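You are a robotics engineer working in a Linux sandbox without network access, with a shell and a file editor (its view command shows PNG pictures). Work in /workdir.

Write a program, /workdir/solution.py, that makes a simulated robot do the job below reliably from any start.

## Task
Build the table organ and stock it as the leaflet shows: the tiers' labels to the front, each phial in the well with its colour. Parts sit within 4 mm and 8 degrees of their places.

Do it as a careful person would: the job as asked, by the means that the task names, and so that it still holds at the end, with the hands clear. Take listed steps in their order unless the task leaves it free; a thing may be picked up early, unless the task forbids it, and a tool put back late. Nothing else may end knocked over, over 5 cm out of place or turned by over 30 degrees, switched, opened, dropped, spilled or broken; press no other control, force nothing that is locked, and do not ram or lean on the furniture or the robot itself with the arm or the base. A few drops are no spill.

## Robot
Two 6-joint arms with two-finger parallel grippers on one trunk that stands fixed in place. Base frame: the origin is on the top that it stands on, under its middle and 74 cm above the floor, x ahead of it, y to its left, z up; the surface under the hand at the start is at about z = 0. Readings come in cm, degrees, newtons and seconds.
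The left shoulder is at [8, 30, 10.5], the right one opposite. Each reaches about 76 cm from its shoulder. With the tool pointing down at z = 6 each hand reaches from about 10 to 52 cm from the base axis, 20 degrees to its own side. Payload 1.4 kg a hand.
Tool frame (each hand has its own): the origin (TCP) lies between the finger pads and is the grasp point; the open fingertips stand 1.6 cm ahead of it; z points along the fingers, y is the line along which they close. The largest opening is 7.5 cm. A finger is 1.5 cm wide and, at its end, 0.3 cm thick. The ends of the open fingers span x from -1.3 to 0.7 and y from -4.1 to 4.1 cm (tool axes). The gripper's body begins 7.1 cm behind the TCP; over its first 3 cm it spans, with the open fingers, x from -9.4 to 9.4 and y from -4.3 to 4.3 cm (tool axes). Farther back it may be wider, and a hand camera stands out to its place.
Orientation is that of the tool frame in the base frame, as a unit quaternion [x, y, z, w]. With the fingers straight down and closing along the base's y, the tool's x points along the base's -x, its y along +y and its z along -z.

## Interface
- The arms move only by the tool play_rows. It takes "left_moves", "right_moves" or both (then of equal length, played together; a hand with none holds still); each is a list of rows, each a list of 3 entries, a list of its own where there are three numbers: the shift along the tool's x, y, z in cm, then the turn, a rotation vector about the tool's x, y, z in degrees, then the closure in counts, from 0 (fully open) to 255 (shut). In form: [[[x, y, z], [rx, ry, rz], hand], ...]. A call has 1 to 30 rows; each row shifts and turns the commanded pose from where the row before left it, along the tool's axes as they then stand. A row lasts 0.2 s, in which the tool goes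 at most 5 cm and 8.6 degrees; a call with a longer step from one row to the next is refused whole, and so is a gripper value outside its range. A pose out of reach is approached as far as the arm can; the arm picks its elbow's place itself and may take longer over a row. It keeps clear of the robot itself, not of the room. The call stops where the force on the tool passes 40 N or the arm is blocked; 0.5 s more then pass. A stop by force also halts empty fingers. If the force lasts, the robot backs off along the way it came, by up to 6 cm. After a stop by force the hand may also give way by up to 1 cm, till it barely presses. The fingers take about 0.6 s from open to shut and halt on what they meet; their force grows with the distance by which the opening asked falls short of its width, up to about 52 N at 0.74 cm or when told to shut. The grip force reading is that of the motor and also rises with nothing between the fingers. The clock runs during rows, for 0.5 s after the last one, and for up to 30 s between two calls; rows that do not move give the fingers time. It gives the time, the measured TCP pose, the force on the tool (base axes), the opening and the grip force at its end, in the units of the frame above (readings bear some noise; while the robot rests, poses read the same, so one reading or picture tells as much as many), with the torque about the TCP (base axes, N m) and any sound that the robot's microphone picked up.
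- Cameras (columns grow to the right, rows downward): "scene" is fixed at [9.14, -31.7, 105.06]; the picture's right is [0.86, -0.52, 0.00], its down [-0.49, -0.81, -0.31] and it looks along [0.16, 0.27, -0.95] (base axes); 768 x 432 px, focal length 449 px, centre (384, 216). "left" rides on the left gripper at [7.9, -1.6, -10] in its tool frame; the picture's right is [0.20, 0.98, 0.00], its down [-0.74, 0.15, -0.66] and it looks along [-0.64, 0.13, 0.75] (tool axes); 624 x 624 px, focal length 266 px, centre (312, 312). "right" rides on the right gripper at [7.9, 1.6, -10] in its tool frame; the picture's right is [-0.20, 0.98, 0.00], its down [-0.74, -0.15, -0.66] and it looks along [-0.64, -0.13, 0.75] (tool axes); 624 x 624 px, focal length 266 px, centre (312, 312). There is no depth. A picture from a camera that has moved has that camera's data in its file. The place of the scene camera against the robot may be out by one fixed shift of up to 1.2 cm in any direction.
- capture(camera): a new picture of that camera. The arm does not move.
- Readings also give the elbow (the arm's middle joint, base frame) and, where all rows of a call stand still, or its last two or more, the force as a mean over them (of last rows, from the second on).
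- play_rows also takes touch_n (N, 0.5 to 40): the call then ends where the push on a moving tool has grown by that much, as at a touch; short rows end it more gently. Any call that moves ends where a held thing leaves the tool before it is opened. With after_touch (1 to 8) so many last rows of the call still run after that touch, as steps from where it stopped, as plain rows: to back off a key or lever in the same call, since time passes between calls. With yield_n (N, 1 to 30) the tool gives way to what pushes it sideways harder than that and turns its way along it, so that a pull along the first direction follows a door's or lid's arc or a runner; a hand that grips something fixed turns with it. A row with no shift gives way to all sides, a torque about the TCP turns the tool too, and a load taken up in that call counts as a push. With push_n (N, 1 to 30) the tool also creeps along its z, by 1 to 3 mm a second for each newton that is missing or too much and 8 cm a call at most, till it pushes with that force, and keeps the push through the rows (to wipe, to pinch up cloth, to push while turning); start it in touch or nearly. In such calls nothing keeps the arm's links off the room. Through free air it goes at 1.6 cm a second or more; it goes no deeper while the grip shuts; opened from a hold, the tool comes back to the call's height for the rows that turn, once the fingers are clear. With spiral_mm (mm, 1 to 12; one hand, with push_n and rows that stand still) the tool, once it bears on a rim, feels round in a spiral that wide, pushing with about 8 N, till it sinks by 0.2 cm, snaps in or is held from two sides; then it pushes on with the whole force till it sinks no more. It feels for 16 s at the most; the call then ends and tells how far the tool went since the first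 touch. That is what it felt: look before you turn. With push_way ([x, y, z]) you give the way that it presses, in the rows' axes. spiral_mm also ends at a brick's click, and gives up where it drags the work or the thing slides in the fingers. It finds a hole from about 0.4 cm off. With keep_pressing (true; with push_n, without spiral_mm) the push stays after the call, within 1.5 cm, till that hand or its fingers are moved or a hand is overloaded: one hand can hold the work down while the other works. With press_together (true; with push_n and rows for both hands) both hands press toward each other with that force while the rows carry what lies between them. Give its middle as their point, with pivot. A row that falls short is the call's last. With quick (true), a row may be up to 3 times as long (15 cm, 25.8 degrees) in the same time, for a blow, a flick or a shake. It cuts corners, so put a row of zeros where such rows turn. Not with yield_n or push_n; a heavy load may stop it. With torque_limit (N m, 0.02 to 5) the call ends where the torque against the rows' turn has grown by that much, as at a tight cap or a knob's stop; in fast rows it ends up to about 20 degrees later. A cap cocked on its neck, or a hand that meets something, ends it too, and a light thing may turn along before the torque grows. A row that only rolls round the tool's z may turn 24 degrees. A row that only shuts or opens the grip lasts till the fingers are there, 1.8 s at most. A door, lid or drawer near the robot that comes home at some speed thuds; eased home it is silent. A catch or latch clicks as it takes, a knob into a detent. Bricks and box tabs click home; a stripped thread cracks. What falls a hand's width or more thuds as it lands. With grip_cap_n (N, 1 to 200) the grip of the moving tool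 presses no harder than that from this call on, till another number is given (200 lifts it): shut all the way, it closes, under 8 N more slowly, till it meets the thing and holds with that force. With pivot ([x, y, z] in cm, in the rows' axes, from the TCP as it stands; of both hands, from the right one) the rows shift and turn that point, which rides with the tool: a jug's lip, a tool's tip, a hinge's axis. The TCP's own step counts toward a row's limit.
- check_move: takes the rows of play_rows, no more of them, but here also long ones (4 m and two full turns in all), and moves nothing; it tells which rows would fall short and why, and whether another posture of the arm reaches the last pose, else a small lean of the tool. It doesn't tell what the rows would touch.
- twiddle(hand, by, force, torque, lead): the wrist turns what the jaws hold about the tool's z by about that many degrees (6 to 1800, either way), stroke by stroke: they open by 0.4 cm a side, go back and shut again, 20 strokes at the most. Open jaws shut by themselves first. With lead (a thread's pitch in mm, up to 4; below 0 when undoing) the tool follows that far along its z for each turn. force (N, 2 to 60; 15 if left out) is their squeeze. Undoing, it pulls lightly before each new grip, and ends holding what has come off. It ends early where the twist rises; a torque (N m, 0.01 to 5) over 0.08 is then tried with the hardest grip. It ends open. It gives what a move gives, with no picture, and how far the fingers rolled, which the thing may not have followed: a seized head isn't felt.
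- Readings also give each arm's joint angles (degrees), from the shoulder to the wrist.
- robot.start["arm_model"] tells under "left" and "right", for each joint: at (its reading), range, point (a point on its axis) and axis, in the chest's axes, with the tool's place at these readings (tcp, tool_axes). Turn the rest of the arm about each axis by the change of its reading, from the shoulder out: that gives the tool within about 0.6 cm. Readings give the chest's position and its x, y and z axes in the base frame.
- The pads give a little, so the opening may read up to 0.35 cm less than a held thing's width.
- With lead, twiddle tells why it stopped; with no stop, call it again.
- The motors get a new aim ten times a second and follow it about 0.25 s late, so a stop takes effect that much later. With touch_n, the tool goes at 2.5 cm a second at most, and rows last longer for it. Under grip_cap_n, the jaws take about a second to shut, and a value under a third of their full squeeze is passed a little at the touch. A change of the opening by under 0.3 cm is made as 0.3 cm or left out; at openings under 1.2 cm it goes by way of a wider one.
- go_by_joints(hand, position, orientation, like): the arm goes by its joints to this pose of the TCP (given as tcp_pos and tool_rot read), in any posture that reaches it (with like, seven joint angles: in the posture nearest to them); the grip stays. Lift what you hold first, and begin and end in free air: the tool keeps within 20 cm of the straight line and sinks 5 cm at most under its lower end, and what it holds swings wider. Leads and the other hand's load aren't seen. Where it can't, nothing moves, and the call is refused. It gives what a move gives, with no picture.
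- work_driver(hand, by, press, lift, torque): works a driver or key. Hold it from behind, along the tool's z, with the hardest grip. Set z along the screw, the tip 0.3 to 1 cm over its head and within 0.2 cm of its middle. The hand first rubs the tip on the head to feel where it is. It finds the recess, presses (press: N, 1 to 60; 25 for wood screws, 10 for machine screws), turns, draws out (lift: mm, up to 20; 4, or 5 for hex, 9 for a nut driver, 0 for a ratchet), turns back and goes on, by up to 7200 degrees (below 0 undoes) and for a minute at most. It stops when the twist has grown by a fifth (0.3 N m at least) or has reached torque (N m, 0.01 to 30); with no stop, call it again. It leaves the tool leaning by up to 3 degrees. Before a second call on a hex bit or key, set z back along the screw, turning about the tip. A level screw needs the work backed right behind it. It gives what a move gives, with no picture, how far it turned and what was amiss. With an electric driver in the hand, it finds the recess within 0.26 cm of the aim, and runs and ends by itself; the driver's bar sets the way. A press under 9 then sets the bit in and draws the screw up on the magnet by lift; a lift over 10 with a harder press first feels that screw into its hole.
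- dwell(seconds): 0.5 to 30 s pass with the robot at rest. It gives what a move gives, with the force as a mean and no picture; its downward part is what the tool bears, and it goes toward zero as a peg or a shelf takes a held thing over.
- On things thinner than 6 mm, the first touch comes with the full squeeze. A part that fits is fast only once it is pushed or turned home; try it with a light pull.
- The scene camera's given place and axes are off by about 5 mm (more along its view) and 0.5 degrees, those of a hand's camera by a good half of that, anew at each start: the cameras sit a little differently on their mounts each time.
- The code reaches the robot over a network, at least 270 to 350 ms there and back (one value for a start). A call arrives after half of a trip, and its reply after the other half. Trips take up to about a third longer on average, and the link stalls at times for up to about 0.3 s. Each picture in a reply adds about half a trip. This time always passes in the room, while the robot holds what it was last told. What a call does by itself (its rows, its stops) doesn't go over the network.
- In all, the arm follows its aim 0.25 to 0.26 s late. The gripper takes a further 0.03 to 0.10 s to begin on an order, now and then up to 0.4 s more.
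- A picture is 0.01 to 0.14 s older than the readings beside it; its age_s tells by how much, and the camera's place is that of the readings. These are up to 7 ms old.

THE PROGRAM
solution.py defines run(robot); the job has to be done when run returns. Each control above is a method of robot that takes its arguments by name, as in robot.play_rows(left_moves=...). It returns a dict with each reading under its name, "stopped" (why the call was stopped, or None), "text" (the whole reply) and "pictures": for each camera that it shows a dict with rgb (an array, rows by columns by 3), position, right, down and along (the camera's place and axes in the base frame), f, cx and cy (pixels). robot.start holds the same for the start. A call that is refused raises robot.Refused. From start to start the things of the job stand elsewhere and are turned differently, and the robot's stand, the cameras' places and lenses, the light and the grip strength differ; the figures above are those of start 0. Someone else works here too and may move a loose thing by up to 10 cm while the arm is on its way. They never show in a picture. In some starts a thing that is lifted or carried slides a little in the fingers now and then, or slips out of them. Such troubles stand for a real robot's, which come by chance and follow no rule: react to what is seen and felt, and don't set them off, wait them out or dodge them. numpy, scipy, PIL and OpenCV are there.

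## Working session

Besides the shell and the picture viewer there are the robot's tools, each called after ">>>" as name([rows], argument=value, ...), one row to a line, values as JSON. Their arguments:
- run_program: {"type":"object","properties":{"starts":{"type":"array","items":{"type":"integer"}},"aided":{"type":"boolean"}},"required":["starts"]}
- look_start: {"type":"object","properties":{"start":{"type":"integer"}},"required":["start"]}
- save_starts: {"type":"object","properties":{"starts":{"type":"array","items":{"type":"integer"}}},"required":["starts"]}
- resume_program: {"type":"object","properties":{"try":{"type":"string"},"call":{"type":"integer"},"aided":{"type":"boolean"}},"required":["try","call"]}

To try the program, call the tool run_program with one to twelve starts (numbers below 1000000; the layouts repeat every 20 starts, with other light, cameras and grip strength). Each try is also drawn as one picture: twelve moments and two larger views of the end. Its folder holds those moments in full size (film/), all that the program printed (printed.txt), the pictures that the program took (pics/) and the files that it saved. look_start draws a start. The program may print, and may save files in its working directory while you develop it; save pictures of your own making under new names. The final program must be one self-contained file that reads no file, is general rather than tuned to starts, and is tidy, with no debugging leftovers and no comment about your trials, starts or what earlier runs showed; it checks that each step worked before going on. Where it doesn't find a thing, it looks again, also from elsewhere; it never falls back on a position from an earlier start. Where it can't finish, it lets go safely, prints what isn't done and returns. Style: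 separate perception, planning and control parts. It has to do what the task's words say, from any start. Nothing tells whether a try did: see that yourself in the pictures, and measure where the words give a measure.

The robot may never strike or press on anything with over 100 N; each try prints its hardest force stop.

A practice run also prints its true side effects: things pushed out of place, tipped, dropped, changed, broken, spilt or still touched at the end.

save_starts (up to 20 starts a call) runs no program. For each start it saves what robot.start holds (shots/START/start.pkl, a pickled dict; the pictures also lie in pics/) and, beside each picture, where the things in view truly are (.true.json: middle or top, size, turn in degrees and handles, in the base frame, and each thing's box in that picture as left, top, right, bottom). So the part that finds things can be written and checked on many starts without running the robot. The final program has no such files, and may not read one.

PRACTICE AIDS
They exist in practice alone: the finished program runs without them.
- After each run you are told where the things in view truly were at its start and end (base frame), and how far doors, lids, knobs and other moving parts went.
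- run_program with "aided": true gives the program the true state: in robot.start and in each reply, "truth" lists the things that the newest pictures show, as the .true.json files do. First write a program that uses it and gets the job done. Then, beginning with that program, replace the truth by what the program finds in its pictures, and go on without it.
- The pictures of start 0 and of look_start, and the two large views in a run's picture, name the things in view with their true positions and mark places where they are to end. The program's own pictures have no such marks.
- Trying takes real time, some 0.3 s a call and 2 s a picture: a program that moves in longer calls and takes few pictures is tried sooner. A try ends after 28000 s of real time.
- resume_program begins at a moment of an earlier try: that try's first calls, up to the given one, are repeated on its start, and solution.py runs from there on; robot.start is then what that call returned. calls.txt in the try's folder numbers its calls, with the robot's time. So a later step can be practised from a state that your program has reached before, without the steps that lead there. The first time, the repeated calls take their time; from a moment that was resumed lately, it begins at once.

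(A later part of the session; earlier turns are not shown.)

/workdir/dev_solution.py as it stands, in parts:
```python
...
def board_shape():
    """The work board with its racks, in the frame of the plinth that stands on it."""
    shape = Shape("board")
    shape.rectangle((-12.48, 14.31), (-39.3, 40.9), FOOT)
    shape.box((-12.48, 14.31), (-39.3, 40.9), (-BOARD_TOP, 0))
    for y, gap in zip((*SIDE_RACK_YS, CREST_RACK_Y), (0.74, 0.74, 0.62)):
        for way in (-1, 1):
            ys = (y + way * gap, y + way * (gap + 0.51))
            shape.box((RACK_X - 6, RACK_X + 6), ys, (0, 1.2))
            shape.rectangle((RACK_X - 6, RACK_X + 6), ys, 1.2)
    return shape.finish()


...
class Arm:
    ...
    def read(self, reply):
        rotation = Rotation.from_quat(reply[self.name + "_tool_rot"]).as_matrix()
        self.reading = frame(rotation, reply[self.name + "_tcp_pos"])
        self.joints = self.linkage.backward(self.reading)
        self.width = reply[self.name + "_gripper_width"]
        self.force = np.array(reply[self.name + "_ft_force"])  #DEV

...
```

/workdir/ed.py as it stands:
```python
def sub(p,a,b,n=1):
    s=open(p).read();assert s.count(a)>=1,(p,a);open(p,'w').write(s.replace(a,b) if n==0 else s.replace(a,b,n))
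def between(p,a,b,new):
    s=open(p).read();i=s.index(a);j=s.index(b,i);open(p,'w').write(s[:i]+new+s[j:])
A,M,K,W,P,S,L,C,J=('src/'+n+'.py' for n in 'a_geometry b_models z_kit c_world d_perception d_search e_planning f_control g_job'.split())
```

```bash
cd /workdir && sed -n 1,270p src/f_control.py
```

```text
# ======================================================================================
# Control
# ======================================================================================

class Trouble(Exception):
    """A step didn't work out; the job looks again and tries anew."""


class Driver:
    """Moves the arms and takes the pictures."""

    def __init__(self, robot, world):
        self.robot, self.world = robot, world
        self.closure = {arm: 0 for arm in world.arms}
        self.aimed = {arm: arm.reading for arm in world.arms}   # what the commands would give in free air
        self.held_width = {}
        self.last_picture = None

    def send(self, arm, rows, **options):
        try:
            reply = self.robot.play_rows(**{arm.name + "_moves": rows}, **options)
        except self.robot.Refused as refusal:
            raise Trouble(f"a move was refused: {refusal}") from None
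        for each in self.world.arms:
            each.read(reply)
        record(reply, arm, rows, options)  #DEV
        return reply["stopped"]

    def play(self, arm, readings, **options):
        """Leads the tool through these poses, given as they would read. Returns whether it touched."""
        poses = np.concatenate([arm.reading[None], readings])
        steps = twist_between(np.eye(4), inverse(poses[:-1]) @ poses[1:])
        rows = [[step[:3].tolist(), np.degrees(step[3:]).tolist(), self.closure[arm]] for step in steps]
        stopped = None
        while rows and not stopped:
            stopped, rows = self.send(arm, rows[:30], **options), rows[30:]
        self.aimed[arm] = arm.reading if stopped else self.aimed[arm] @ inverse(poses[0]) @ poses[-1]
        if arm.load and stopped and "left the tool" in stopped:
            self.send(arm, [[[0, 0, 0], [0, 0, 0], self.closure[arm]]] * 4)
        for each in self.world.arms:
            if each.load and each.width < 0.5 * self.held_width[each]:
                name = each.load.name
                self.world.lose(each.load)
                raise Trouble(f"the {name} slipped out of the hand")
        if stopped and "touch_n" not in options:
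            raise Trouble(stopped)
        return bool(stopped)

    def open_to(self, arm, opening):
        """Sets the opening that the fingers take with the next move."""
        self.closure[arm] = round(255 * (1 - opening / OPEN))

    def work_fingers(self, arm, opening, squeeze=200):
        self.open_to(arm, opening)
        self.send(arm, [[[0, 0, 0], [0, 0, 0], self.closure[arm]]] * 2, grip_cap_n=squeeze)
        self.held_width[arm] = arm.width

    def glide(self, arm, tool, step=1.0, **options):
        """Goes straight to a true tool pose, by so many cm a row; a push that is on adds to it."""
        return self.play(arm, straight(arm.reading, arm.reading_for(tool), step), **options)

    def lead(self, arm, tools, step, **options):
        """Leads the command through these true tool poses, whether or not the hand follows; no push is left over."""
        stops = [self.aimed[arm], *arm.reading_for(np.array(tools))]
        path = np.concatenate([straight(start, end, step) for start, end in zip(stops, stops[1:])])
        return self.play(arm, arm.reading @ inverse(stops[0]) @ path, **options)

    def feel(self, arm, tool, step=0.1, within=0.08):
        """Creeps toward a true tool pose, with a few light pushes where something is in the way.

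        Returns how far it has remained short.
        """
        way, pushed = unit(twist_between(arm.tool(), tool)[:3]), 0
        for _ in range(3):
            touched = self.glide(arm, tool, step, touch_n=8)
            short = twist_between(arm.tool(), tool)[:3] @ way
            pushed = short if touched else pushed + short
            if not touched and short < within:
                break
            log("    push", touched, twist_between(arm.tool(), tool)[:3], arm.force)  #DEV
            if not touched and pushed > 0.6:
                break
        return short

    def balls_of(self, arm):
        """Balls that stand for the hand and its load."""
        balls = hand_balls(max(arm.width, OPEN * (1 - self.closure[arm] / 255)), arm.sign)
        if arm.load:
            hull = arm.load.shape.hull
            balls = np.vstack([balls, np.c_[carry(arm.load.local, hull[:, :3]), hull[:, 3]]])
        return balls

    def roomiest(self, arm, tools, gap):
        """The first of these tool poses that is in easy reach and has this gap all round, or None."""
        joints = arm.joints_for(tools)
        gaps = arm_gap(arm, space_for(self.world, arm), joints, tools, self.balls_of(arm))
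        return next(iter(tools[(arm.linkage.margin(joints) > 3) & (gaps > gap)]), None)

    def travel(self, arm, tool):
        """Goes to a true tool pose along a clear path."""
        goal = arm.joints_for(tool)
        if arm.linkage.margin(goal) < -4:
            raise Trouble("a pose is out of reach")
        for room in (2.5, 2.5, 2.5, 1.5, 1):
            path = plan_path(arm, space_for(self.world, arm), goal, self.balls_of(arm), room)
            if path is not None:
                break
        else:
            raise Trouble("there is no clear path")
        tools = arm.linkage.forward(path)
        steps = twist_between(tools[:-1], tools[1:])
        effort = np.maximum(length(steps[:, :3]) / 4.0, np.degrees(length(steps[:, 3:])) / 7.0)
        effort = np.r_[0, np.cumsum(effort + 1e-6)]
        time = np.linspace(0, 1, int(1.6 * effort[-1]) + 4)[1:]
        gone = effort[-1] * (3 * time ** 2 - 2 * time ** 3)
        readings = arm.linkage.forward(np.transpose([np.interp(gone, effort, angles) for angles in path.T]))
        dev_drop(self, arm, readings)  #DEV
        self.play(arm, readings)
        if length(twist_between(arm.reading, self.aimed[arm]) / spread(2.5, 10)) > 1:
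            log("BLOCKED", twist_between(arm.reading, self.aimed[arm]) * [1, 1, 1, 57, 57, 57], arm.force)  #DEV
            self.lead(arm, [arm.tool()], 2)
            raise Trouble("something is in the way")
        self.aimed[arm] = arm.reading

    def rise(self, arm):
        """Takes the hand up from between the things, as far as there is room."""
        higher = self.roomiest(arm, shift(z=[9, 7, 5, 3]) @ arm.tool() @ shift(z=-2), 0.5)
        if higher is not None:
            self.travel(arm, higher)

    def park(self, arm):
        if length(twist_between(arm.tool(), park_pose(arm)) / spread(3, 10)) > 1:
            self.travel(arm, park_pose(arm))

    def settle(self, arm, tool, keys=np.zeros((1, 3)), within=0.06, tries=4):
        """Corrects till the key points (tool frame) are where this tool pose puts them.

        Returns False if something holds the hand off.
        """
        before = np.inf
        for _ in range(tries):
            now = arm.tool()
            miss, twist = carry(tool, keys) - carry(now, keys), twist_between(now, tool)
            if length(miss * [1, 1, 0.4]).max() < within and np.degrees(length(twist[3:])) < 1:
                break
            if length(twist[:3]) > max(0.35, 0.7 * before):
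                log("    held off", twist[:3], arm.force)  #DEV
                return False
            before = length(twist[:3])
            self.glide(arm, nudge(now, 0.8 * twist))
        return True

    def look(self, arm):
        """Takes a picture and lets the world learn from it."""
        picture = Picture(self.robot.capture(camera=arm.name)["pictures"][arm.name]["rgb"], arm)
        before = arm.camera()  #DEV
        if self.world["plinth"].local is None:
            anchor(self.world, picture)
        else:
            self.world.observe(picture)
        if self.world["board"].local is not None:
            picture.over_board = inverse(self.world["board"].pose) @ picture.camera
            self.last_picture = picture
        record_look(self, picture, before)  #DEV
        return picture


class Scout:
    """Looks round the table for the things, and for those that have gone from their places."""

    # Tool point, heading and tilt for the right arm; the left one takes their mirror images.
    OVERVIEWS = (((28, -14, 23), 20, 22), ((29, -7, 23), 45, 28), ((25, -24, 21), 0, 19), ((30, -36, 23), 0, 22))
    ROUNDS = 14

    def __init__(self, driver):
        self.driver, self.world = driver, driver.world
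        self.album = []         # the pictures taken since a thing was last moved
        self.surveyed = False

    def look(self, arm):
        """Returns the things that the picture bore out."""
        picture = self.driver.look(arm)
        if picture.matched:
            self.album = self.album[-7:] + [picture]
        return picture.matched

    def search(self, tumbled, rating=FOUND, radius=np.inf):
        for picture in self.album:
            picture.camera, picture.explained = self.world["board"].pose @ picture.over_board, {}
        for thing in sorted(self.world.missing(), key=lambda each: not each.missed):
            locate(self.world, thing, self.album, tumbled or thing.fell_at is not None, rating, radius)

    def survey(self, start):
        """Looks over the whole table, with one arm after the other."""
        driver, world = self.driver, self.world
        for arm in world.arms:
            if arm.tool()[Z, 3] < 18:
                world.sight_fingers(Picture(start["pictures"][arm.name]["rgb"], arm))
                driver.glide(arm, tool_pose((36, -30 * arm.sign, 22), 0, 20), 2.5)
        for arm, rating in zip(world.arms[::-1], (FOUND + 0.2, FOUND)):
            driver.park(arm.other)
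            for (x, y, z), heading, tilt in self.OVERVIEWS:
                driver.travel(arm, tool_pose((x, y * arm.sign, z), heading * arm.sign, tilt))
                self.look(arm)
            driver.park(arm)
            if self.album:
                self.search(False, rating)
        if len(self.album) < 5:
            raise Trouble("the plinth isn't to be seen")
        self.surveyed = True

    def view(self, points, floor, normals=None):
        """Looks at the points, with the hand above the floor; returns the things that the picture bore out."""
        found = plan_view(self.world, self.world.arms, points, floor, normals)
        if not found:
            return {}
        arm, tool = found
        self.driver.park(arm.other)
        self.driver.open_to(arm, OPEN)
        self.driver.travel(arm, tool)
        return self.look(arm)

    def view_from_above(self, points, thing):
        """Looks down on the points, high enough to pass over this thing and over the missing parts."""
        parts = [thing, *(each for each in self.world.missing() if each.shape is not LEAFLET)]
        tallest = max(part.shape.corners[:, Z].max() for part in parts)
        return self.view(points, np.clip(tallest + 3.5, 11, 18.5), np.array([0, 0, 1]))

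    def sweep(self, thing, radius):
        """Looks where the thing may be and where the album shows least."""
        grid = np.stack(np.meshgrid(np.arange(12.0, 62, 2), np.arange(-64.0, 65, 2), 3.5), -1).reshape(-1, 3)
        grid, centre = grid[in_work_area(grid)], thing.last_place
        if centre is None:
            centre, radius = carry(self.world["board"].pose, BOARD.middle[None])[0], radius + 30
        weights = np.exp(-2 * (length(grid - centre * [1, 1, 0]) / radius) ** 4)
        for picture in self.album:
            weights[self.world.visible(picture, grid) & (length(grid - picture.camera[:3, 3]) < 40)] *= 0.3
        self.view_from_above(grid[RANDOM.choice(len(grid), 150, p=weights / weights.sum())], thing)

    def confirm(self, thing):
        """Has a close look at a thing that has been found after a fall."""
        if thing in self.view_from_above(carry(thing.pose, thing.shape.points[::5]), thing) or thing.false_alarms > 1:
            thing.fell_at = None
        else:
            log("NOT CONFIRMED", thing.name)  #DEV
            thing.missed = True

    def find_missing(self):
        """Looks, and looks again from elsewhere and farther afield, till every thing is known."""
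        for turn_number in range(self.ROUNDS + 1):
            for thing in self.world.known():
                if thing.fell_at is not None and not thing.missed:
                    self.confirm(thing)
            missing = self.world.missing()
            if not missing:
                return
            log("MISSING", [thing.name for thing in missing])  #DEV
            if turn_number < self.ROUNDS:
                self.sweep(missing[turn_number % len(missing)], 11 + 2 * turn_number)
                if len(self.album) > 1:
                    self.search(turn_number % 3 == 2, radius=20 + 5 * turn_number)
        raise Trouble(f"the {missing[0].name} isn't to be found")

    def read_label(self, tier):
        """Looks at the tier's long faces till it is clear which has the label."""
        for _ in range(4):
            if tier.label_votes:
                return
            faces = [carry(tier.pose, label_line(face, 0.5)[::3]) for face in (-1, 1)]
            normals = np.repeat([-tier.pose[:3, X], tier.pose[:3, X]], len(faces[0]), 0)
```

```bash
cd /workdir && sed -n 271,520p src/f_control.py
```

```text
            self.view(np.vstack(faces), 8, normals)
        if not tier.label_votes:
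            raise Trouble(f"the label of the {tier.name} isn't to be seen")


def push_out(driver, shove):
    """Shoves a part with the fingertips; it has to be looked for afterwards."""
    thing, arm, touch, way, poses = shove
    back = shift(*-0.5 * way)
    driver.park(arm.other)
    driver.open_to(arm, 0)
    driver.travel(arm, shift(z=4) @ back @ touch)
    driver.look(arm)
    touch = thing.pose @ inverse(poses[0]) @ touch
    if driver.world.missing() or length(touch[:3, 3] - shove.touch[:3, 3]) > 1:
        raise Trouble(f"the {thing.name} isn't where it was")
    driver.settle(arm, shift(z=3) @ back @ touch, within=0.1)
    if driver.feel(arm, back @ touch, 0.4, 0.15) < 0.3:
        driver.glide(arm, shift(*(len(poses) - 1) * way) @ touch, 0.3, touch_n=10)
        thing.local = poses[int(np.clip(twist_between(touch, arm.tool())[:3] @ way + 0.5, 0, len(poses) - 1))]
    driver.lead(arm, shift(z=[0.3, 4]) @ back @ arm.tool(), 0.5)
    driver.rise(arm)
    driver.world.lose(thing)


class Pickup:
    """Takes a part up for a move."""

    def __init__(self, driver, move):
        self.driver, self.world, self.move = driver, driver.world, move
        self.thing, self.arm, self.grip = move.thing, move.arm, move.grip

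    def aim(self, share):
        """The tool's pose when it has this share of its last stretch still to go."""
        return self.thing.pose @ self.grip.pose @ shift(*share * np.array(self.grip.away))

    def look(self):
        self.driver.look(self.arm)
        if self.world.missing():
            raise Trouble(f"the {self.world.missing()[0].name} isn't where it was")
        if length(twist_between(self.thing.pose, self.move.start.pose) / spread(1.5, 15)) > 1:
            raise Trouble(f"the {self.thing.name} doesn't lie as it seemed to")

    def close_in(self):
        driver, arm = self.driver, self.arm
        driver.glide(arm, self.aim(0.55), 0.6, touch_n=8)
        self.look()
        if not (driver.settle(arm, self.aim(0.5), within=0.1) and driver.feel(arm, self.aim(0), 0.4, 0.25) < 0.45
                and driver.settle(arm, self.aim(0), within=0.08)):
            raise Trouble(f"something keeps the hand from the {self.thing.name}")
        self.look()
        log("  before grip", twist_between(arm.tool(), self.aim(0))[:3])  #DEV
        driver.work_fingers(arm, 0, self.thing.shape.squeeze)
        log("  width", arm.width, self.grip.width)  #DEV
        if abs(arm.width - self.grip.width) > 0.4:
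            driver.work_fingers(arm, self.grip.opening)
            self.thing.missed = True
            raise Trouble(f"the fingers didn't get the {self.thing.name} right")

    def run(self):
        driver, arm, thing, start = self.driver, self.arm, self.thing, self.move.start
        thing.local = nearest_twin(thing.shape, thing.pose, start.pose)
        driver.park(arm.other)
        driver.open_to(arm, self.grip.opening)
        outlook = driver.roomiest(arm, shift(z=[6, 4, 6, 4]) @ self.aim(1) @ shift(z=[-3, -3, 0, 0]), 1.5)
        if outlook is not None:
            driver.travel(arm, outlook)
            self.look()
        driver.travel(arm, self.aim(1))
        self.look()
        retreat = arm.tool()
        try:
            self.close_in()
        except Trouble:
            driver.lead(arm, [retreat], 0.4)
            raise
        self.world.attach(thing, arm, inverse(self.grip.pose))
        gripped, lifted = thing.local, shift(*start.lift) @ arm.tool()
        driver.glide(arm, shift(z=min(start.depth + 1.5, start.lift[Z])) @ arm.tool(), 0.4)
        driver.glide(arm, lifted, 0.6)
        self.world.loosen(thing, spread((0.05, 0.02, 0.05), (0.3, 1, 0.3)))
        driver.look(arm)
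        miss = twist_between(inverse(self.grip.pose), thing.local)  #DEV
        log("  in hand", miss[:3], np.degrees(miss[3:]), arm.width)  #DEV
        if length(twist_between(inverse(gripped), inverse(thing.local)) / spread(0.9, 12)) > 1:
            raise Trouble(f"the {thing.name} has slid in the fingers")


class Delivery:
    """Brings the held part to the end of its move, feels it into place and lets it go."""

    # Where to try, in turn; and how a touch may shift the part in the grip.
    PECKS = ((0, 0, 0), (0, 0, 0), (0.13, 0, -0.05), (-0.13, 0, 0.05), (0, 0.13, 0), (0, -0.13, 0))
    TOUCHED = spread((0.05, 0.02, 0.05), (0.3, 2, 0.3))

    def __init__(self, driver, move):
        self.driver, self.world, self.move = driver, driver.world, move
        self.thing, self.arm, self.shape, self.depth = move.thing, move.arm, move.thing.shape, move.end.depth
        self.eyes = [move.arm]

    def seat(self):
        pose = seat_of(self.world.layout(), self.thing.name).pose if self.move.final else self.move.end.pose
        return nearest_twin(self.shape, pose, self.move.end.pose)

    def aim(self, offset):
        """The tool's pose that brings the part this far off its seat."""
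        return offset @ self.seat() @ inverse(self.thing.local)

    def over_rim(self, pose, aside):
        """The tool's pose for a pose of the way in; a level hand takes the way that leans from it."""
        level = self.aim(shift())[Z, Z] > -0.3
        upright = nearest_twin(self.shape, self.seat(), turn(Z, 180 * level))
        return self.aim(shift(*aside) @ shift(z=self.depth) @ upright @ pose @ inverse(upright))

    def heights(self):
        return (carry(self.thing.pose, self.shape.keys) - carry(self.seat(), self.shape.keys))[:, Z]

    def report(self, text):  #DEV
        miss = carry(self.thing.pose, self.shape.keys) - carry(self.seat(), self.shape.keys)  #DEV
        log(" ", text, miss.ravel(), np.degrees(twist_between(self.aim(np.eye(4)), self.arm.tool())[3:]), self.arm.force)  #DEV

    def look(self):
        """Returns whether the part was seen where it is believed to be."""
        return any([self.thing in self.driver.look(arm).matched for arm in self.eyes])

    def look_after_touch(self, hard):
        """A touch may have shifted the part in the grip, its carriers in their seats, and the whole organ."""
        world = self.world
        world.loosen(self.thing, self.TOUCHED)
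        if self.move.final:
            organ = [world["plinth"], *(thing for thing in world.known() if thing.seated)]
            world.jolt(organ, spread((1, 1, 0), (0, 0, 4)) * (0.15 if hard else 0.02))
            for name in CARRIERS[self.thing.name]:
                world.loosen(world[name], spread((0.02, 0.02, 0), (0.05 + 0.3 * self.shape.delicate, 0.05, 0.05)))
        self.look()

    def check(self):
        """Looks whether the part and its seat are as they should be, with the other camera if need be."""
        world, thing = self.world, self.thing
        held = thing.local
        if not self.look() or length(twist_between(inverse(held), inverse(thing.local)) / spread(0.6, 6)) > 1:
            self.call_observer()
            world.loosen(thing, SLID)
            self.look()
        if self.move.final and any(world[name].missed for name in CARRIERS[thing.name]):
            raise Trouble(f"the seat of the {thing.name} isn't where it was")
        if not can_deliver(world, self.move._replace(end=self.move.end._replace(pose=self.seat()))):
            raise Trouble(f"the {thing.name} can't be put in as it is held now")

    def call_observer(self):
        """Brings the other hand's camera up to watch."""
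        points = carry(self.thing.pose, self.shape.points[::8])
        found = len(self.eyes) == 1 and plan_view(self.world, [self.arm.other], points, 10, busy=[self.aim(shift())])
        if found:
            self.driver.open_to(self.arm.other, OPEN)
            self.driver.travel(*found)
            self.eyes.insert(0, self.arm.other)

    def line_up(self, tool):
        """Returns whether the part could be brought to where this tool pose puts it."""
        lined_up = self.driver.settle(self.arm, tool, carry(self.thing.local, self.shape.keys), 0.06, 5)
        if lined_up:
            self.driver.aimed[self.arm] = self.arm.reading
        return lined_up

    def enter(self, way, aside):
        """One try to get the part past the rim of its seat. Returns whether it is."""
        driver, arm = self.driver, self.arm
        tools = self.over_rim(way, aside)
        if not self.line_up(tools[0]):
            return False
        self.report(f"hover {aside}")  #DEV
        if not self.depth:
            return True
        if self.shape.delicate:
            # A slanting hand lets the far end ride up, so that end is led a little lower.
            slant = np.cross([0, 0, 1], self.aim(shift())[:3, Z])
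            tools[1:-1] = nudge(tools[1:-1], np.r_[0, 0, 0, 0.008 * slant])
            free = not driver.lead(arm, tools[1:], 0.12, touch_n=10)
        else:
            free = all(driver.feel(arm, tool) < 0.45 for tool in tools[1:])
        self.report("entry")  #DEV
        self.look_after_touch(not free)
        self.report("entered")  #DEV
        return self.heights().max() < self.depth - (0.55 if self.shape.delicate else 0.2)

    def lower(self):
        """Takes the part down the rest of the way. Returns whether it is down."""
        ledge, aside = self.shape.ledge * bool(self.depth), np.zeros(2)
        for _ in range(3 if ledge else 1):
            if ledge:
                over_ledge = self.aim(shift(*aside, ledge + 0.35))
                self.driver.lead(self.arm, [over_ledge], 0.15)
                if not self.line_up(over_ledge):
                    return False
                self.report("ledge")  #DEV
            free = self.driver.feel(self.arm, self.aim(shift(*aside, -0.05))) < 0.45
            self.look_after_touch(not free)
            self.report("down")  #DEV
            heights = self.heights()
            if heights.max() < np.clip(self.depth / 2, 0.35, 0.6):
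                return True
            ends = carry(self.seat(), self.shape.keys)[:, :2]
            aside = aside + 0.1 * unit(ends[heights.argmin()] - ends[heights.argmax()])
        return False

    def draw_out(self, seated):
        """Draws the part straight up till it is clear of the rim, with the tool as it would be in the seat."""
        above, rise = (self.arm.tool() - seated)[Z, 3], max(self.depth + 0.7 - self.heights().min(), 0.4)
        self.driver.lead(self.arm, shift(z=above + np.array([0.3, rise])) @ seated, 0.3)

    def run(self):
        driver, arm, thing, move = self.driver, self.arm, self.thing, self.move
        way = self.shape.way_in if self.depth else shift(z=[0.35])
        driver.travel(arm, self.aim(shift(*move.end.lift)))
        self.world.loosen(thing, spread((0.03, 0.01, 0.03), (0.2, 0.5, 0.2)))
        self.check()
        loops = globals().get('DEV_LOOP', 0) * (self.depth > 0)  #DEV
        if loops: self.PECKS = ((0, 0, 0),) * loops + self.PECKS  #DEV
        for attempt, aside in enumerate(self.PECKS if self.depth else self.PECKS[:2]):
            if loops and 'DEV_WAYS' in globals(): way = DEV_WAYS[attempt % len(DEV_WAYS)]; log("VARIANT", attempt % len(DEV_WAYS))  #DEV
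            if loops and attempt == loops: raise SystemExit  #DEV
            driver.glide(arm, shift(z=0.3) @ self.over_rim(way[0], aside), 0.5)
            if attempt or self.shape.delicate and self.depth:
                self.call_observer()
            self.check()
            seated = self.aim(shift())
            if attempt < loops: log("RESULT", self.enter(way, aside) and self.lower()); self.draw_out(seated); self.check(); continue  #DEV
            if self.enter(way, aside) and self.lower():
                break
            self.draw_out(seated)
            self.check()
        else:
            raise Trouble(f"the {thing.name} doesn't go in")
        self.world.detach(thing, spread((0.12, 0.12, 0.06), 1.2))
        driver.work_fingers(arm, move.grip.opening)
        driver.glide(arm, arm.tool() @ shift(*move.grip.away), 0.6)
        self.look()
        if move.final:  #DEV
            miss = twist_between(self.seat(), thing.pose)  #DEV
            log("  placed", miss[:3], np.degrees(miss[3:]))  #DEV
        if loops: raise SystemExit  #DEV
```

```bash
cd /workdir && cat src/e_planning.py
```

```text
# ======================================================================================
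# Planning
# ======================================================================================

# A part's pose, the way up from it, and how deep the part sits in its seat there.
Stand = namedtuple("Stand", "pose lift depth", defaults=[(0, 0, 3), 0])
Move = namedtuple("Move", "thing arm grip start end final")   # start and end are stands
# The tool's pose at the touch, its way from there, and the part's pose after each cm.
Shove = namedtuple("Shove", "thing arm touch way poses")

OPEN = 7.5
FAR = 3.0           # gaps wider than this don't matter
DETOUR = 5.0        # the cost of a move as such
GOOD_PLAN = 13.0    # a plan this cheap is taken without looking further
NO_GRIP = 40.0      # what a place without any grip counts for after a shove
SHUT_IN = 9.0       # a part whose best grip costs more is hard to get at
ASIDE = 10.0        # how far a part that is in the way should be taken


class Space:
    """The table and a list of solids (shape, pose) that a hand has to keep off."""

    def __init__(self, solids):
        self.solids = []
        for shape, pose in solids:
            corners = carry(pose, shape.corners)
            self.solids.append((shape, inverse(pose), corners.min(0) - FAR, corners.max(0) + FAR))

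    def gap(self, tools, balls):
        """The narrowest gap between the balls and the solids, for each tool pose."""
        points = carry(tools, balls[:, :3]).reshape(-1, 3)
        radii = np.tile(balls[:, 3], len(points) // len(balls))
        lows = np.ascontiguousarray(points.T - radii, np.float32)
        highs = np.ascontiguousarray(points.T + radii, np.float32)
        gaps = np.minimum(lows[Z], FAR)
        for shape, back, low, high in self.solids:
            near = np.flatnonzero((lows[Z] < high[Z]) & (lows[Y] < high[Y]) & (highs[Y] > low[Y])
                                  & (lows[X] < high[X]) & (highs[X] > low[X]))
            if len(near):
                away = shape.distance(carry(back, points[near])) - radii[near]
                gaps[near] = np.minimum(gaps[near], away)
        return gaps.reshape(tools.shape[:-2] + (len(balls),)).min(-1)


def park_pose(arm):
    return tool_pose((26, -33 * arm.sign, 22), 0, 23)


def solids_of(layout, without=None):
    return [(KIT[name], pose) for name, pose in layout.items() if name != without]


def loose_things(layout, thing):
    """The table and all other things but the board."""
    return Space([solid for solid in solids_of(layout, thing.name) if solid[0] is not BOARD])


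def space_for(world, arm, busy=()):
    """What the arm has to keep off at present."""
    other = arm.other
    solids = [(FIXTURES, np.eye(4)), (IDLE_HAND, other.tool())]
    if other.load:
        solids += [(other.load.shape, other.load.pose), *((BUSY_HAND, tool) for tool in (other.tool(), *busy))]
    return Space(solids_of(world.layout()) + solids)


def space_in(layout, arm, name):
    """What the arm would have to keep off in this layout to move that part, with the other arm parked."""
    return Space(solids_of(layout, name) + [(FIXTURES, np.eye(4)), (IDLE_HAND, park_pose(arm.other))])


def across_sides(layout, x, z):
    """A pose midway between the same point of both sides, with its y axis through both."""
    right, left = (carry(layout[name], np.array([[x, 0, z]]))[0] for name in SIDE_NAMES)
    across = unit(left - right)
    forward = unit(np.cross(across, layout["plinth"][:3, Z]))
    return frame(np.c_[forward, across, np.cross(forward, across)], (left + right) / 2)


def seat_of(layout, name):
    """Where a part belongs, from the poses of the parts that carry it."""
    if name in SIDE_NAMES:
        channel = shift(CHANNEL_X, CHANNEL_Y * (2 * SIDE_NAMES.index(name) - 1), PLINTH_TOP)
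        return Stand(layout["plinth"] @ channel, (0, 0, 3), CHANNEL_TOP - PLINTH_TOP)
    if name in ROWS:
        step = 2 - list(ROWS).index(name)
        return Stand(across_sides(layout, PIN_XS[step], STEPS[step][1]), (-1.2, 0, 3), PIN_HEIGHT)
    if name in WELLS:
        tier, y = WELLS[name]
        return Stand(layout[tier] @ shift(0, y, WELL_FLOOR), (0, 0, 2.8), TIER_TOP - WELL_FLOOR)
    if name == "crest":
        return Stand(across_sides(layout, FORK_X, FORK_BOTTOM), (0, 0, 3.3), POST_TOP - FORK_BOTTOM)
    return Stand(layout["plinth"] @ shift(RING_X, 0, PLINTH_TOP), (0, 0, 2.4), RING_TOP - PLINTH_TOP)


def is_seated(layout, name, cm, degrees):
    """Whether a part is that near to its seat."""
    if not all(each in layout for each in (name, *CARRIERS[name])):
        return False
    shape, pose = KIT[name], layout[name]
    seat = nearest_twin(shape, seat_of(layout, name).pose, pose)
    return (length(carry(pose, shape.keys) - carry(seat, shape.keys)).max() < cm
            and np.degrees(length(twist_between(seat, pose)[3:])) < degrees)


def nearest_twin(shape, pose, near):
    """Of the poses that look the same as this one, the one that is turned most like near."""
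    if shape.round:
        axes = pose[:3, :3].T @ near[:3, :3]
        return pose @ turn(Z, np.degrees(np.arctan2(axes[1, 0] - axes[0, 1], axes[0, 0] + axes[1, 1])))
    twins = pose @ shape.twins
    return twins[length(twist_between(twins, near)[:, 3:]).argmin()]


def strain(arm, joints):
    """Cost of a posture: a stretched arm, a wrist bent far sideways, a joint near its end."""
    return ((np.maximum(60 - joints[..., 2], 0) / 15) ** 2 + ((joints[..., 4] - 90) / 35) ** 2
            + (np.maximum(10 - arm.linkage.margin(joints), 0) / 8) ** 2)


def arm_gaps(arm, space, joints, tools, balls):
    """The narrowest gap of the hand's balls, and that of the forearm."""
    links = arm.linkage.links(joints)[0]
    along = np.linspace(0, 1, 5)[:, None]
    forearm = links[..., 1:2, :] * (1 - along) + links[..., 2:3, :] * along
    places = (shift(*arm.linkage.foot) @ turn(Z, arm.sign * joints[..., :1])
              @ shift(forearm[..., 0], 0, forearm[..., 1]))
    return np.array([space.gap(tools, balls), space.gap(places, np.array([[0, 0, 0, 4.0]])).min(-1)])


def arm_gap(arm, space, joints, tools, balls):
    return arm_gaps(arm, space, joints, tools, balls).min(0)


def grip_costs(arm, space, shape, stand, grips):
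    """For each grip of a part at this stand: its cost, and the twin pose that is best for it."""
    poses = stand.pose @ shape.twins
    tools = poses[:, None] @ np.array([grip.pose for grip in grips])
    aways = np.array([grip.away for grip in grips], float)
    openings = np.array([grip.opening for grip in grips])
    costs = np.full(tools.shape[:2], np.inf)
    likely = (tools[..., Z, Z] < 0.1) & (tools[..., Z, 3] - 11 * tools[..., Z, Z] > 8)
    likely &= [grip.steady or not stand.depth for grip in grips]
    likely[likely] = arm.linkage.margin(arm.linkage.backward(tools[likely])) > -8
    for opening in set(openings):
        twin, grip = np.nonzero(likely & (openings == opening))
        if not len(twin):
            continue
        at, away = tools[twin, grip], aways[grip].T
        stops = np.stack([at, at @ shift(*away / 2), at @ shift(*away), shift(*stand.lift) @ at], 1)
        joints = arm.joints_for(stops, 1)
        fit = arm.linkage.margin(joints).min(1) > 1
        if not fit.any():
            continue
        balls = hand_balls(opening, arm.sign)
        own = Space([(shape, stand.pose)]).gap(at[fit], balls[balls[:, Z] < -1])
        gap = np.minimum(arm_gap(arm, space, joints[fit], stops[fit], balls).min(1), 2 * own)
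        cost = strain(arm, joints[fit]).max(1) + (np.maximum(1.3 - gap, 0) / 0.5) ** 2
        costs[twin[fit], grip[fit]] = np.where(gap > 0.15, cost, np.inf)
    return costs.min(0) + [grip.cost / 2 for grip in grips], poses[costs.argmin(0)]


def ease_of_grip(world, layout, name):
    """The cost of the best grip on a part in this layout."""
    shape = KIT[name]
    return min(grip_costs(arm, space_in(layout, arm, name), shape, Stand(layout[name]), shape.grips)[0].min()
               for arm in world.arms)


def free_stands(layout, thing, apart):
    """Clear places where a part can be set down: its racks, then random ones for each attitude in turn."""
    shape, board = thing.shape, layout["board"]
    loose = loose_things(layout, thing)
    low, high = BOARD.boxes[0, :, :2]
    rests, found = shape.rests[:1], []
    if thing.pose[Z, Z] < 0.7:
        alike = [rest for rest in shape.rests[1:] if rest[Z, :3] @ thing.pose[Z, :3] > 0.7 and not shape.round]
        rests = rests + alike + shape.stopovers
    for rest in rests:
        outline = carry(rest, shape.points[::len(shape.points) // 40]) * [1, 1, 0]
        x, y = RANDOM.uniform(low - (4, 12), high + (0, 12), (int(300 * shape.radius ** 2), 2)).T
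        places = shift(x, y) @ turn(Z, 15 * RANDOM.integers(24, size=len(x)))
        rim = carry(places, outline)[..., :2]
        on_board = ((rim > low + 0.3) & (rim < high - 0.3)).all((1, 2))
        beside = ((rim < low - 1) | (rim > high + 1)).all(1).any(1) & (rim > low - (6, 16)).all((1, 2))
        beside &= (rim < high + (0, 16)).all((1, 2))
        places = board @ (shift(z=-BOARD_TOP * beside) @ places)[on_board | beside]
        balls = np.c_[outline + [0, 0, 1.3], np.zeros(len(outline))]
        clear = Space(solids_of(layout, thing.name)).gap(places, balls) > 1.1
        clear &= loose.gap(shift(z=2) @ places, balls) > apart
        found.append(RANDOM.permutation(places[clear])[:250] @ rest)
    racks = [board @ rack for rack in shape.racks]
    return ([Stand(rack) for rack in racks if loose.gap(rack, shape.hull) > 0.9]
            + [Stand(pose) for some in zip_longest(*found) for pose in some if pose is not None])


def plan_move(world, thing, later=None, whim=0.0):
    """The next move that brings a part toward its seat, or None.

    Where no good grip serves both ends, the way leads over free places. With a later layout, the
    move only sets the part aside, where it can be taken on from then. Whim varies the choice of grip.
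    """
    shape, name, now = thing.shape, thing.name, world.layout()
    layouts = [now, later] if later else [now]
    spaces = [[space_in(layout, arm, name) for arm in world.arms] for layout in layouts]
    whims = RANDOM.uniform(0, whim, (2, len(shape.grips)))
    goal = seat_of(layouts[-1], name)
    start = Stand(thing.pose)
    if length(goal.pose[:3, 3] - thing.pose[:3, 3]) < goal.depth + 1:
        start = goal._replace(pose=thing.pose)
    stands, costs, poses, spare, batch = [], [], [], None, [start, goal]
    while True:
        for stand in batch:
            found = [[grip_costs(arm, space, shape, stand, shape.grips) for arm, space in zip(world.arms, pair)]
                     for pair in spaces]
            stands.append(stand)
            costs.append([[cost for cost, _ in pair] for pair in found])
            poses.append([pose for _, pose in found[0]])
        first, then = np.array(costs)[:, 0] + whims, np.array(costs)[:, -1]
        if not (np.isfinite(first[0]).any() and np.isfinite(then[1]).any()):
            return None
        legs = (then[:, None] + then[None]).min((2, 3)) + DETOUR
        to_goal = np.where(np.arange(len(stands)) == 1, 0, np.inf)
        for _ in range(3):
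            to_goal = np.minimum(to_goal, (legs + to_goal).min(1))
        totals = (first[0] + first).min((1, 2)) + DETOUR + to_goal
        totals[:2 if later else 1] = np.inf
        if later:
            totals += np.maximum(ASIDE - length(np.array([stand.pose - thing.pose for stand in stands])[:, :2, 3]), 0)
        if totals.min() <= GOOD_PLAN + whim + 0.15 * (len(stands) - 2) or len(stands) > 250:
            break
        spare = free_stands(now, thing, 2.8 if later else 1.1) if spare is None else spare
        if not spare:
            break
        batch, spare = spare[:30], spare[30:]
    end = totals.argmin()
    if not np.isfinite(totals[end]):
        return None
    arm, grip = np.unravel_index((first[0] + first[end]).argmin(), first[0].shape)
    return Move(thing, world.arms[arm], shape.grips[grip], start._replace(pose=poses[0][arm][grip]),
                stands[end]._replace(pose=poses[end][arm][grip]), end == 1)


def pushes(thing):
    """Square pushes on a part: a point low on its rim, the way, and the part's pose after each cm."""
    shape, pose = thing.shape, thing.pose
    centre = carry(pose, shape.centre[None])[0]
    points, longest = carry(pose, shape.points) - centre, pose[:3, np.ptp(shape.corners, axis=0).argmax()]
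    for angle, share in product((0, 90, 180, 270), (0, -0.5, 0.5, -0.85, 0.85)):
        axes = turn(Z, np.degrees(np.arctan2(longest[Y], longest[X])) + angle)[:3, :3]
        ahead, aside, height = (points @ axes).T
        lever = share * abs(aside).max()
        lane = abs(aside - lever) < 0.7
        rolls = shape.round and abs(longest[Z]) < 0.7 and angle % 180
        if lane.any() and not rolls and not 0 < abs(lever) < 3.5:
            rear = lane & (ahead < ahead[lane].min() + 0.4)
            rim = centre + axes @ (ahead[rear].min(), lever, height[rear].min() + 0.35)
            spin = -np.degrees(lever / (lever ** 2 + np.mean(ahead ** 2 + aside ** 2)))
            cms = np.arange(min(14, 30 / (abs(spin) + 1e-6)))
            yield rim, axes[:, X], (shift(*(rim + np.outer(cms, axes[:, X])).T) @ turn(Z, spin * cms)
                                    @ shift(*-rim) @ pose)


def fingers_behind(arm, thing, rim, way):
    """Tool poses in easy reach at which the shut fingers, coming this way, meet a part squarely."""
    count, balls = 600, hand_balls(0, arm.sign)
    tools = shift(z=RANDOM.uniform(0, 0.2, count)) @ tool_pose(rim, *RANDOM.uniform(0, (360, 50), (count, 2)).T)
    tools = tools @ turn(Z, RANDOM.uniform(0, 360, count)) @ shift(z=-1.55)
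    tools = tools[arm.linkage.margin(arm.linkage.backward(tools)) > 0][:120]
    tools = shift(*np.outer(way, np.arange(-4, 0.5, 0.25)))[:, None] @ tools
    points = carry(inverse(thing.pose) @ tools, balls[:, :3])
    gaps = (thing.shape.distance(points.reshape(-1, 3)).reshape(points.shape[:-1]) - balls[:, 3]).min(-1)
    first, each = (gaps < 0.1).argmax(0), np.arange(gaps.shape[1])
    return tools[first, each][(first > 2) & (gaps[first - 3, each] > gaps[first, each] + 0.55)]


def plan_shove(world, layout, thing):
    """The cost of the shove that would bring a part to where it is easiest to grip, and that shove or None."""
    loose, board, best = loose_things(layout, thing), Space([(BOARD, layout["board"])]), (np.inf, None)
    for (rim, way, poses), arm in product(pushes(thing), world.arms):
        clear = in_work_area(poses[:, :3, 3])
        for space, lift in ((loose, 0.3), (board, 0.6)):
            gaps = space.gap(shift(z=lift) @ poses, thing.shape.hull)
            clear &= gaps > min(gaps[0] - 0.25, -0.05)
        poses, touches = poses[np.cumprod(clear) > 0][:-1], fingers_behind(arm, thing, rim, way)
        if len(poses) < 3 or not len(touches):
            continue
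        stops = [shift(*-0.5 * way[:2], [4, 2, 1, 0]), shift(*np.outer(way, np.arange(len(poses))))]
        tools = np.concatenate(stops) @ touches[:, None]
        joints, balls = arm.joints_for(tools, 1), hand_balls(0, arm.sign)
        balls[:, 3] += np.clip(-0.15 * balls[:, Z], 0, 0.6)     # a pushing hand sways
        gap = arm_gap(arm, space_in(layout, arm, thing.name), joints, tools, balls)
        costs = strain(arm, joints) / 2 + (np.maximum(0.9 - gap, 0) / 0.4) ** 2
        costs[(gap < 0.15) | (arm.linkage.margin(joints) < 1)] = np.inf
        costs = np.maximum.accumulate(costs, 1)[:, 4:]
        for cm in range(2, len(poses), 2):
            if costs[:, cm].min() < best[0]:
                ease = ease_of_grip(world, {**layout, thing.name: poses[cm]}, thing.name)
                shove = Shove(thing, arm, touches[costs[:, cm].argmin()], way, poses[:cm + 1])
                outward = np.diff(loose.gap(shift(z=1) @ poses[[0, cm]], thing.shape.hull))[0] > 0.3
                outward &= way[X] < 0.5     # but not toward the gap before the leaflet
                cost = costs[:, cm].min() + min(ease + cm / 6, NO_GRIP - cm / 2 if outward else np.inf)
                best = min(best, (cost, shove), key=lambda option: option[0])
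    return best


def plan_room(world, thing, laters, stuck=True):
    """A shove, or a move that sets a neighbour aside, to make a part easier to grip; None if neither helps."""
    now = world.layout()
    ease, (cost, shove) = ease_of_grip(world, now, thing.name), plan_shove(world, now, thing)
    best = (cost + 3, shove) if stuck or cost + 3 < ease else (ease, None)
    points = carry(thing.pose, thing.shape.hull[:, :3])
    apart = {name: KIT[name].distance(carry(inverse(now[name]), points)).min() for name in laters if name != thing.name}
    for name in sorted(apart, key=apart.get)[:3]:
        rest = {other: pose for other, pose in now.items() if other != name}
        eased = ease_of_grip(world, rest, thing.name)
        cost = 3 + min(eased if eased < ease else np.inf, 3 + plan_shove(world, rest, thing)[0])
        move = cost < best[0] and plan_move(world, world[name], laters[name])
        best = (cost, move) if move else best
    return best[1]


def plan_step(world, names, whim):
    """The next move or shove toward seating the first of these parts, or None.

    A later part that lies on its seat, or that would be shut in by then, is set aside first.
    """
    now, first = world.layout(), names[0]
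    later, laters = dict(now), {}
    for name in names:
        laters[name] = dict(later)
        later[name] = seat_of(later, name).pose
    landing = shift(z=[0, 1.5, 3]) @ later[first]
    for name in names[:0:-1]:
        if Space([(KIT[name], now[name])]).gap(landing, KIT[first].hull).min() < 0:
            return plan_move(world, world[name], laters[name]) or plan_room(world, world[name], laters)
    for name in names[1:]:
        if length(now[name][:2, 3] - now["plinth"][:2, 3]) < 24:
            cost = ease_of_grip(world, laters[name], name)
            if cost > SHUT_IN and ease_of_grip(world, now, name) < cost - 3:
                move = plan_move(world, world[name], laters[name])
                if move:
                    return move
    move = plan_move(world, world[first], whim=whim)
    return move if move and whim < 5 else plan_room(world, world[first], laters, not move) or move


def can_deliver(world, move):
    """Whether the hand reaches the end of its move, and is clear there, with the part as it is held now."""
    thing, arm = move.thing, move.arm
    tool = move.end.pose @ inverse(thing.local)
    joints = arm.joints_for(tool)
    balls = hand_balls(move.grip.opening, arm.sign)
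    gap = arm_gap(arm, space_in(world.layout(), arm, thing.name), joints, tool, balls[balls[:, Z] < -1])
    return arm.linkage.margin(joints) > -1 and gap > 0


def plan_set_down(world, move):
    """Moves that would take the held part of a failed move out of the hand, best first.

    If it can't be set down level as it is held now, the hand goes where it would have gone with a true grip.
    """
    thing, arm, shape, layout = move.thing, move.arm, move.thing.shape, world.layout()
    space = space_in(layout, arm, thing.name)
    stands = [move.start._replace(depth=0), *free_stands(layout, thing, 1.1)[:150]]
    options = []
    for grip, extra in ((move.grip._replace(pose=inverse(thing.local)), 0), (move.grip, 50)):
        for stand in stands + [move.end] * (not extra):
            (cost,), (pose,) = grip_costs(arm, space, shape, stand, [grip])
            if cost < np.inf:
                held = pose @ grip.pose @ thing.local
                too_low = carry(pose, shape.corners)[:, Z].min() - carry(held, shape.corners)[:, Z].min()
                end = stand._replace(pose=shift(z=max(too_low, 0)) @ held)
                cost += extra + 5 * (stand is not stands[0]) + 30 * (stand is move.end)
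                options.append((cost, move._replace(end=end, final=move.final and stand is move.end)))
    return [option for _, option in sorted(options, key=lambda option: option[0])]


def plan_path(arm, space, goal, balls, room):
    """Joint angles along a smooth path to the goal angles, with about this much room all round; or None."""
    start = arm.joints
    t = np.linspace(0, 1, 26)[:, None]
    blend = np.hstack([(1 - t) ** 3, 3 * t * (1 - t) ** 2, 3 * t * t * (1 - t), t ** 3])
    ends = np.array([start, goal])
    first_gaps, last_gaps = arm_gaps(arm, space, ends, arm.tool(ends), balls).T[..., None, None]
    offsets = inverse(arm.linkage.forward(ends)) @ arm.tool(ends)
    offsets = nudge(offsets[0], t * twist_between(*offsets))
    least_margin = min(arm.linkage.margin(start), arm.linkage.margin(goal), 0)

    def judge(bends):
        knots = np.stack([0 * bends[:, 0] + start, bends[:, 0], bends[:, 1], 0 * bends[:, 0] + goal], 1)
        paths = blend @ knots
        tools = arm.linkage.forward(paths) @ offsets
        steps = length(np.diff(tools[..., :3, 3], axis=1)) + 0.15 * length(np.diff(paths, axis=1))
        gone = np.c_[np.zeros(len(paths)), np.cumsum(steps, 1)]
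        needed = np.minimum(np.minimum(first_gaps + 0.15 * gone, last_gaps + 0.15 * (gone[:, -1:] - gone)), room)
        lacks = np.maximum(needed - arm_gaps(arm, space, paths, tools, balls), 0)
        lack, beyond = lacks.max(0), np.maximum(least_margin - arm.linkage.margin(paths), 0)
        cost = gone[:, -1] + 60 * (lack ** 2).sum(1) + 60 * lack.max(1) + 20 * beyond.sum(1)
        clear = (lacks < np.clip(0.6 * needed, 0.15, 1.3)).all((0, 2)) & (beyond.max(1) < 1)
        return paths, cost, clear, lack.max(1)

    mean = np.array([start + (goal - start) / 3, start + 2 * (goal - start) / 3])
    paths, cost, clear, lack = judge(mean[None])
    if clear[0] and lack[0] < 0.15:
        return paths[0]
    best = (cost[0], paths[0]) if clear[0] else (np.inf, None)
    scale = np.tile([6.0, 14, 14, 14, 8, 10], (2, 1))
    mean = mean + [0, -8, -6, 0, 0, 0]
    for attempt in range(14):
        bends = mean + scale * RANDOM.normal(size=(40, 2, 6))
        bends[0] = mean
        paths, cost, clear, lack = judge(bends)
        for i in np.flatnonzero(clear):
            best = min(best, (cost[i], paths[i]), key=lambda path: path[0])
        if (clear & (lack < 0.25)).any() and attempt >= 1 or best[1] is not None and attempt >= 5:
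            break
        elite = bends[np.argsort(cost)[:7]]
        mean, scale = elite.mean(0), 0.5 * scale + 0.55 * elite.std(0)
    return best[1]


def plan_view(world, arms, points, floor, normals=None, busy=()):
    """The arm and its clear tool pose, above the floor, that show the points best; or None.

    With normals, the points lie on faces, which are to be seen squarely. Busy are poses
    that the other hand is going to take.
    """
    best = (0, None)
    for arm in arms:
        count, balls = 800, hand_balls(max(arm.width, 4), arm.sign)
        aims = points[RANDOM.integers(len(points), size=count)]
        distance = RANDOM.uniform(18, 36, count)
        sight = arm.mount[:3, 3] + distance[:, None] * (arm.mount[:3, :3] @ unit(np.array([0, -0.35, 1])))
        tools = tool_pose(aims.T, RANDOM.uniform(-110, 110, count), RANDOM.uniform(0, 60, count))
        tools = tools @ shift(*-sight.T)
        joints = arm.joints_for(tools, 1)
        costs = strain(arm, joints) + length(joints - arm.joints) / 80
        lowest = (carry(tools, balls[:, :3])[..., Z] - balls[:, 3]).min(1)
        fit = np.flatnonzero((arm.linkage.margin(joints) > 4) & (lowest > floor) & (costs < 7))
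        if len(fit):
            space = space_for(world, arm, busy) if arm.other.load else space_in(world.layout(), arm, None)
            fit = fit[arm_gap(arm, space, joints[fit], tools[fit], balls) > 0.95 * FAR][:40]
        view = View(arm)
        if not arm.other.load:
            view.other_hand = park_pose(arm.other)
        for i in fit:
            view.camera = tools[i] @ arm.mount
            rays = view.camera[:3, 3] - points
            worth = world.visible(view, points) / np.maximum(length(rays), 25)
            if normals is not None:
                worth *= np.clip((unit(rays) * normals).sum(1), 0, 0.6)
            best = max(best, (worth.sum() / (1 + costs[i] / 8), (arm, tools[i])), key=lambda option: option[0])
    return best[1]
```

```bash
cd /workdir && python - <<'E'
from ed import *
s=open(M).read()
s=s.replace("(-39.3, 40.9)","(-40.9, 40.9)")
open(M,'w').write(s)
E
grep -n "40.9" src/*.py; cat ov.py an.py; ls runs | tail -30; cat sun.py
```

```text
src/b_models.py:180:    shape.rectangle((-12.48, 14.31), (-40.9, 40.9), FOOT)
src/b_models.py:181:    shape.box((-12.48, 14.31), (-40.9, 40.9), (-BOARD_TOP, 0))
# ov.py run scale cols n[:x0,y0,x1,y1]...  overlay of the estimate (rotated pictures)
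from an import *
import glob,json
exec(open('dev_solution.py').read())
log=lambda *a:0
def view_of(run,L,n):
    fs=sorted([f for f in glob.glob(run+'/pics/*.png') if '/000_' not in f],key=lambda f:int(f.split('/')[-1].split('_')[0]))
    k=L[n]['cap']-1+len(fs)-max(l['cap'] for l in L.values()) if 'cap' in L[n] else sorted(L).index(n)+7
    return cv2.imread(fs[k])[:,:,::-1]
ST=pickle.load(open('shots/0/start.pkl','rb'))
NM=lambda k:k if k in KIT else k+' tier' if k+' tier' in KIT else k+' phial'
def scene(run,L,n):
    l=L[n];w=World(ST);a=w.arms[l['arm']=='right'];a.joints=a.seen_at=l['joints'];a.errors=l['errors'].copy();a.width=l['width']
    if 'mount' in l: a.mount=l['mount']
    o=w.arms[l['arm']!='right'];o.joints=l.get('other',o.linkage.backward(tool_pose((25,-33*o.sign,22),0,20)))
    o.errors=next((L[m]['errors'] for m in sorted(L,key=lambda m:abs(m-n)) if L[m]['arm']!=l['arm']),o.errors)
    p=Picture(view_of(run,L,n),a);p.camera=l['camera']
    for k,T in l['poses'].items(): w[NM(k)].local=T
    return w,a,p
def overlay(w,p,sc,crop=None,dots=True):
    im=cv2.resize(p.rgb.astype(np.uint8)[:,:,::-1],None,fx=sc,fy=sc,interpolation=cv2.INTER_CUBIC)
    for t in w.known() if dots else []:
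        P,D=w.samples(p,t)
        for u in p.project(carry(t.pose,P)): cv2.circle(im,tuple(np.round(((u+.5)*sc-.5)*8).astype(int)),int(6+3*sc),(255,255,0),-1,cv2.LINE_AA,3)
    im=im[::-1,::-1]
    if crop: x0,y0,x1,y1=(int(c*sc) for c in crop);im=im[y0:y1,x0:x1]
    return im.copy()
def montage(ims,cols,out='v/a.png'):
    h=max(i.shape[0] for i in ims);w=max(i.shape[1] for i in ims);ims=[cv2.copyMakeBorder(i,0,h-i.shape[0],0,w-i.shape[1],0) for i in ims]
    while len(ims)%cols: ims.append(np.zeros_like(ims[0]))
    cv2.imwrite(out,np.vstack([np.hstack(ims[k:k+cols]) for k in range(0,len(ims),cols)]))
if __name__=='__main__':
    run=glob.glob(f'runs/{sys.argv[1]}*')[0];L=loadall(run+'/looks.pkl');sc=float(sys.argv[2]);ims=[]
    for s in sys.argv[4:]:
        dots=not s.startswith('r');s=s.lstrip('r');n=int(s.split(':')[0]);crop=list(map(int,s.split(':')[1].split(','))) if ':' in s else (0,190,624,624)
        w,a,p=scene(run,L,n);im=overlay(w,p,sc,crop,dots);cv2.putText(im,str(n),(3,18),0,.7,(0,255,255),2);ims.append(im)
    montage(ims,int(sys.argv[3]))
import pickle,numpy as np,sys
np.set_printoptions(suppress=True,precision=2,linewidth=250)
def loadall(p):
    f=open(p,'rb');C={}
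    while 1:
        try: c=pickle.load(f);C[c['n']]=c
        except EOFError: return C
032_start28
032_start31
032_start56
032_start79
032_start95
033_start22
034_start21
034_start25
034_start31
034_start37
034_start68
034_start74
035_start142
035_start145
035_start148
035_start151
035_start154
035_start157
036_start143
036_start144
036_start147
036_start155
036_start156
036_start159
042_start1010
042_start1019
042_start1028
042_start1034
042_start1061
042_start159
# ranks starts by how bright the table top is in the scene picture
import cv2,glob,json,os,sys,numpy as np
def top(d):
    im=cv2.imread(d+'/000_scene.png');c=json.load(open(d+'/000_scene.json'))
    y,x=np.meshgrid(np.arange(55,-65,-.5),np.arange(62,8,-.5));P=np.stack([x,y,0*x+.6],-1)-c['position']
    z=P@c['along'];u=c['cx']+c['f']*(P@c['right'])/z;v=c['cy']+c['f']*(P@c['down'])/z
    return cv2.remap(im,u.astype('f4'),v.astype('f4'),1),im
D={}
for d in sorted(glob.glob('runs/*/pics'))+sorted(glob.glob('shots/*/pics')):
    if os.path.exists(d+'/000_scene.png'): D[int(d.split('/')[1].split('start')[-1])]=d
R=[]
for s,d in D.items():
    t,im=top(d);f=t.astype(float)+10;green=(f[...,1]>f[...,2]*.97)&(f[...,1]>f[...,0]*1.07)&(f[...,1]>70)
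    g=f.mean(2)[green]
    if len(g)<200: continue
    R.append((np.percentile(g,95)/np.percentile(g,30),np.percentile(g,95),s,t))
R.sort(key=lambda r:-r[0])
print([(s,round(a,2),int(b)) for a,b,s,_ in R[:40]],len(R))
ims=[]
for a,b,s,t in R[:36]:
    t=t.copy();cv2.putText(t,str(s),(3,14),0,.5,(0,255,255),2);ims.append(t)
cv2.imwrite('v/a.png',np.vstack([np.hstack(ims[i:i+6]) for i in range(0,36,6)]))
```

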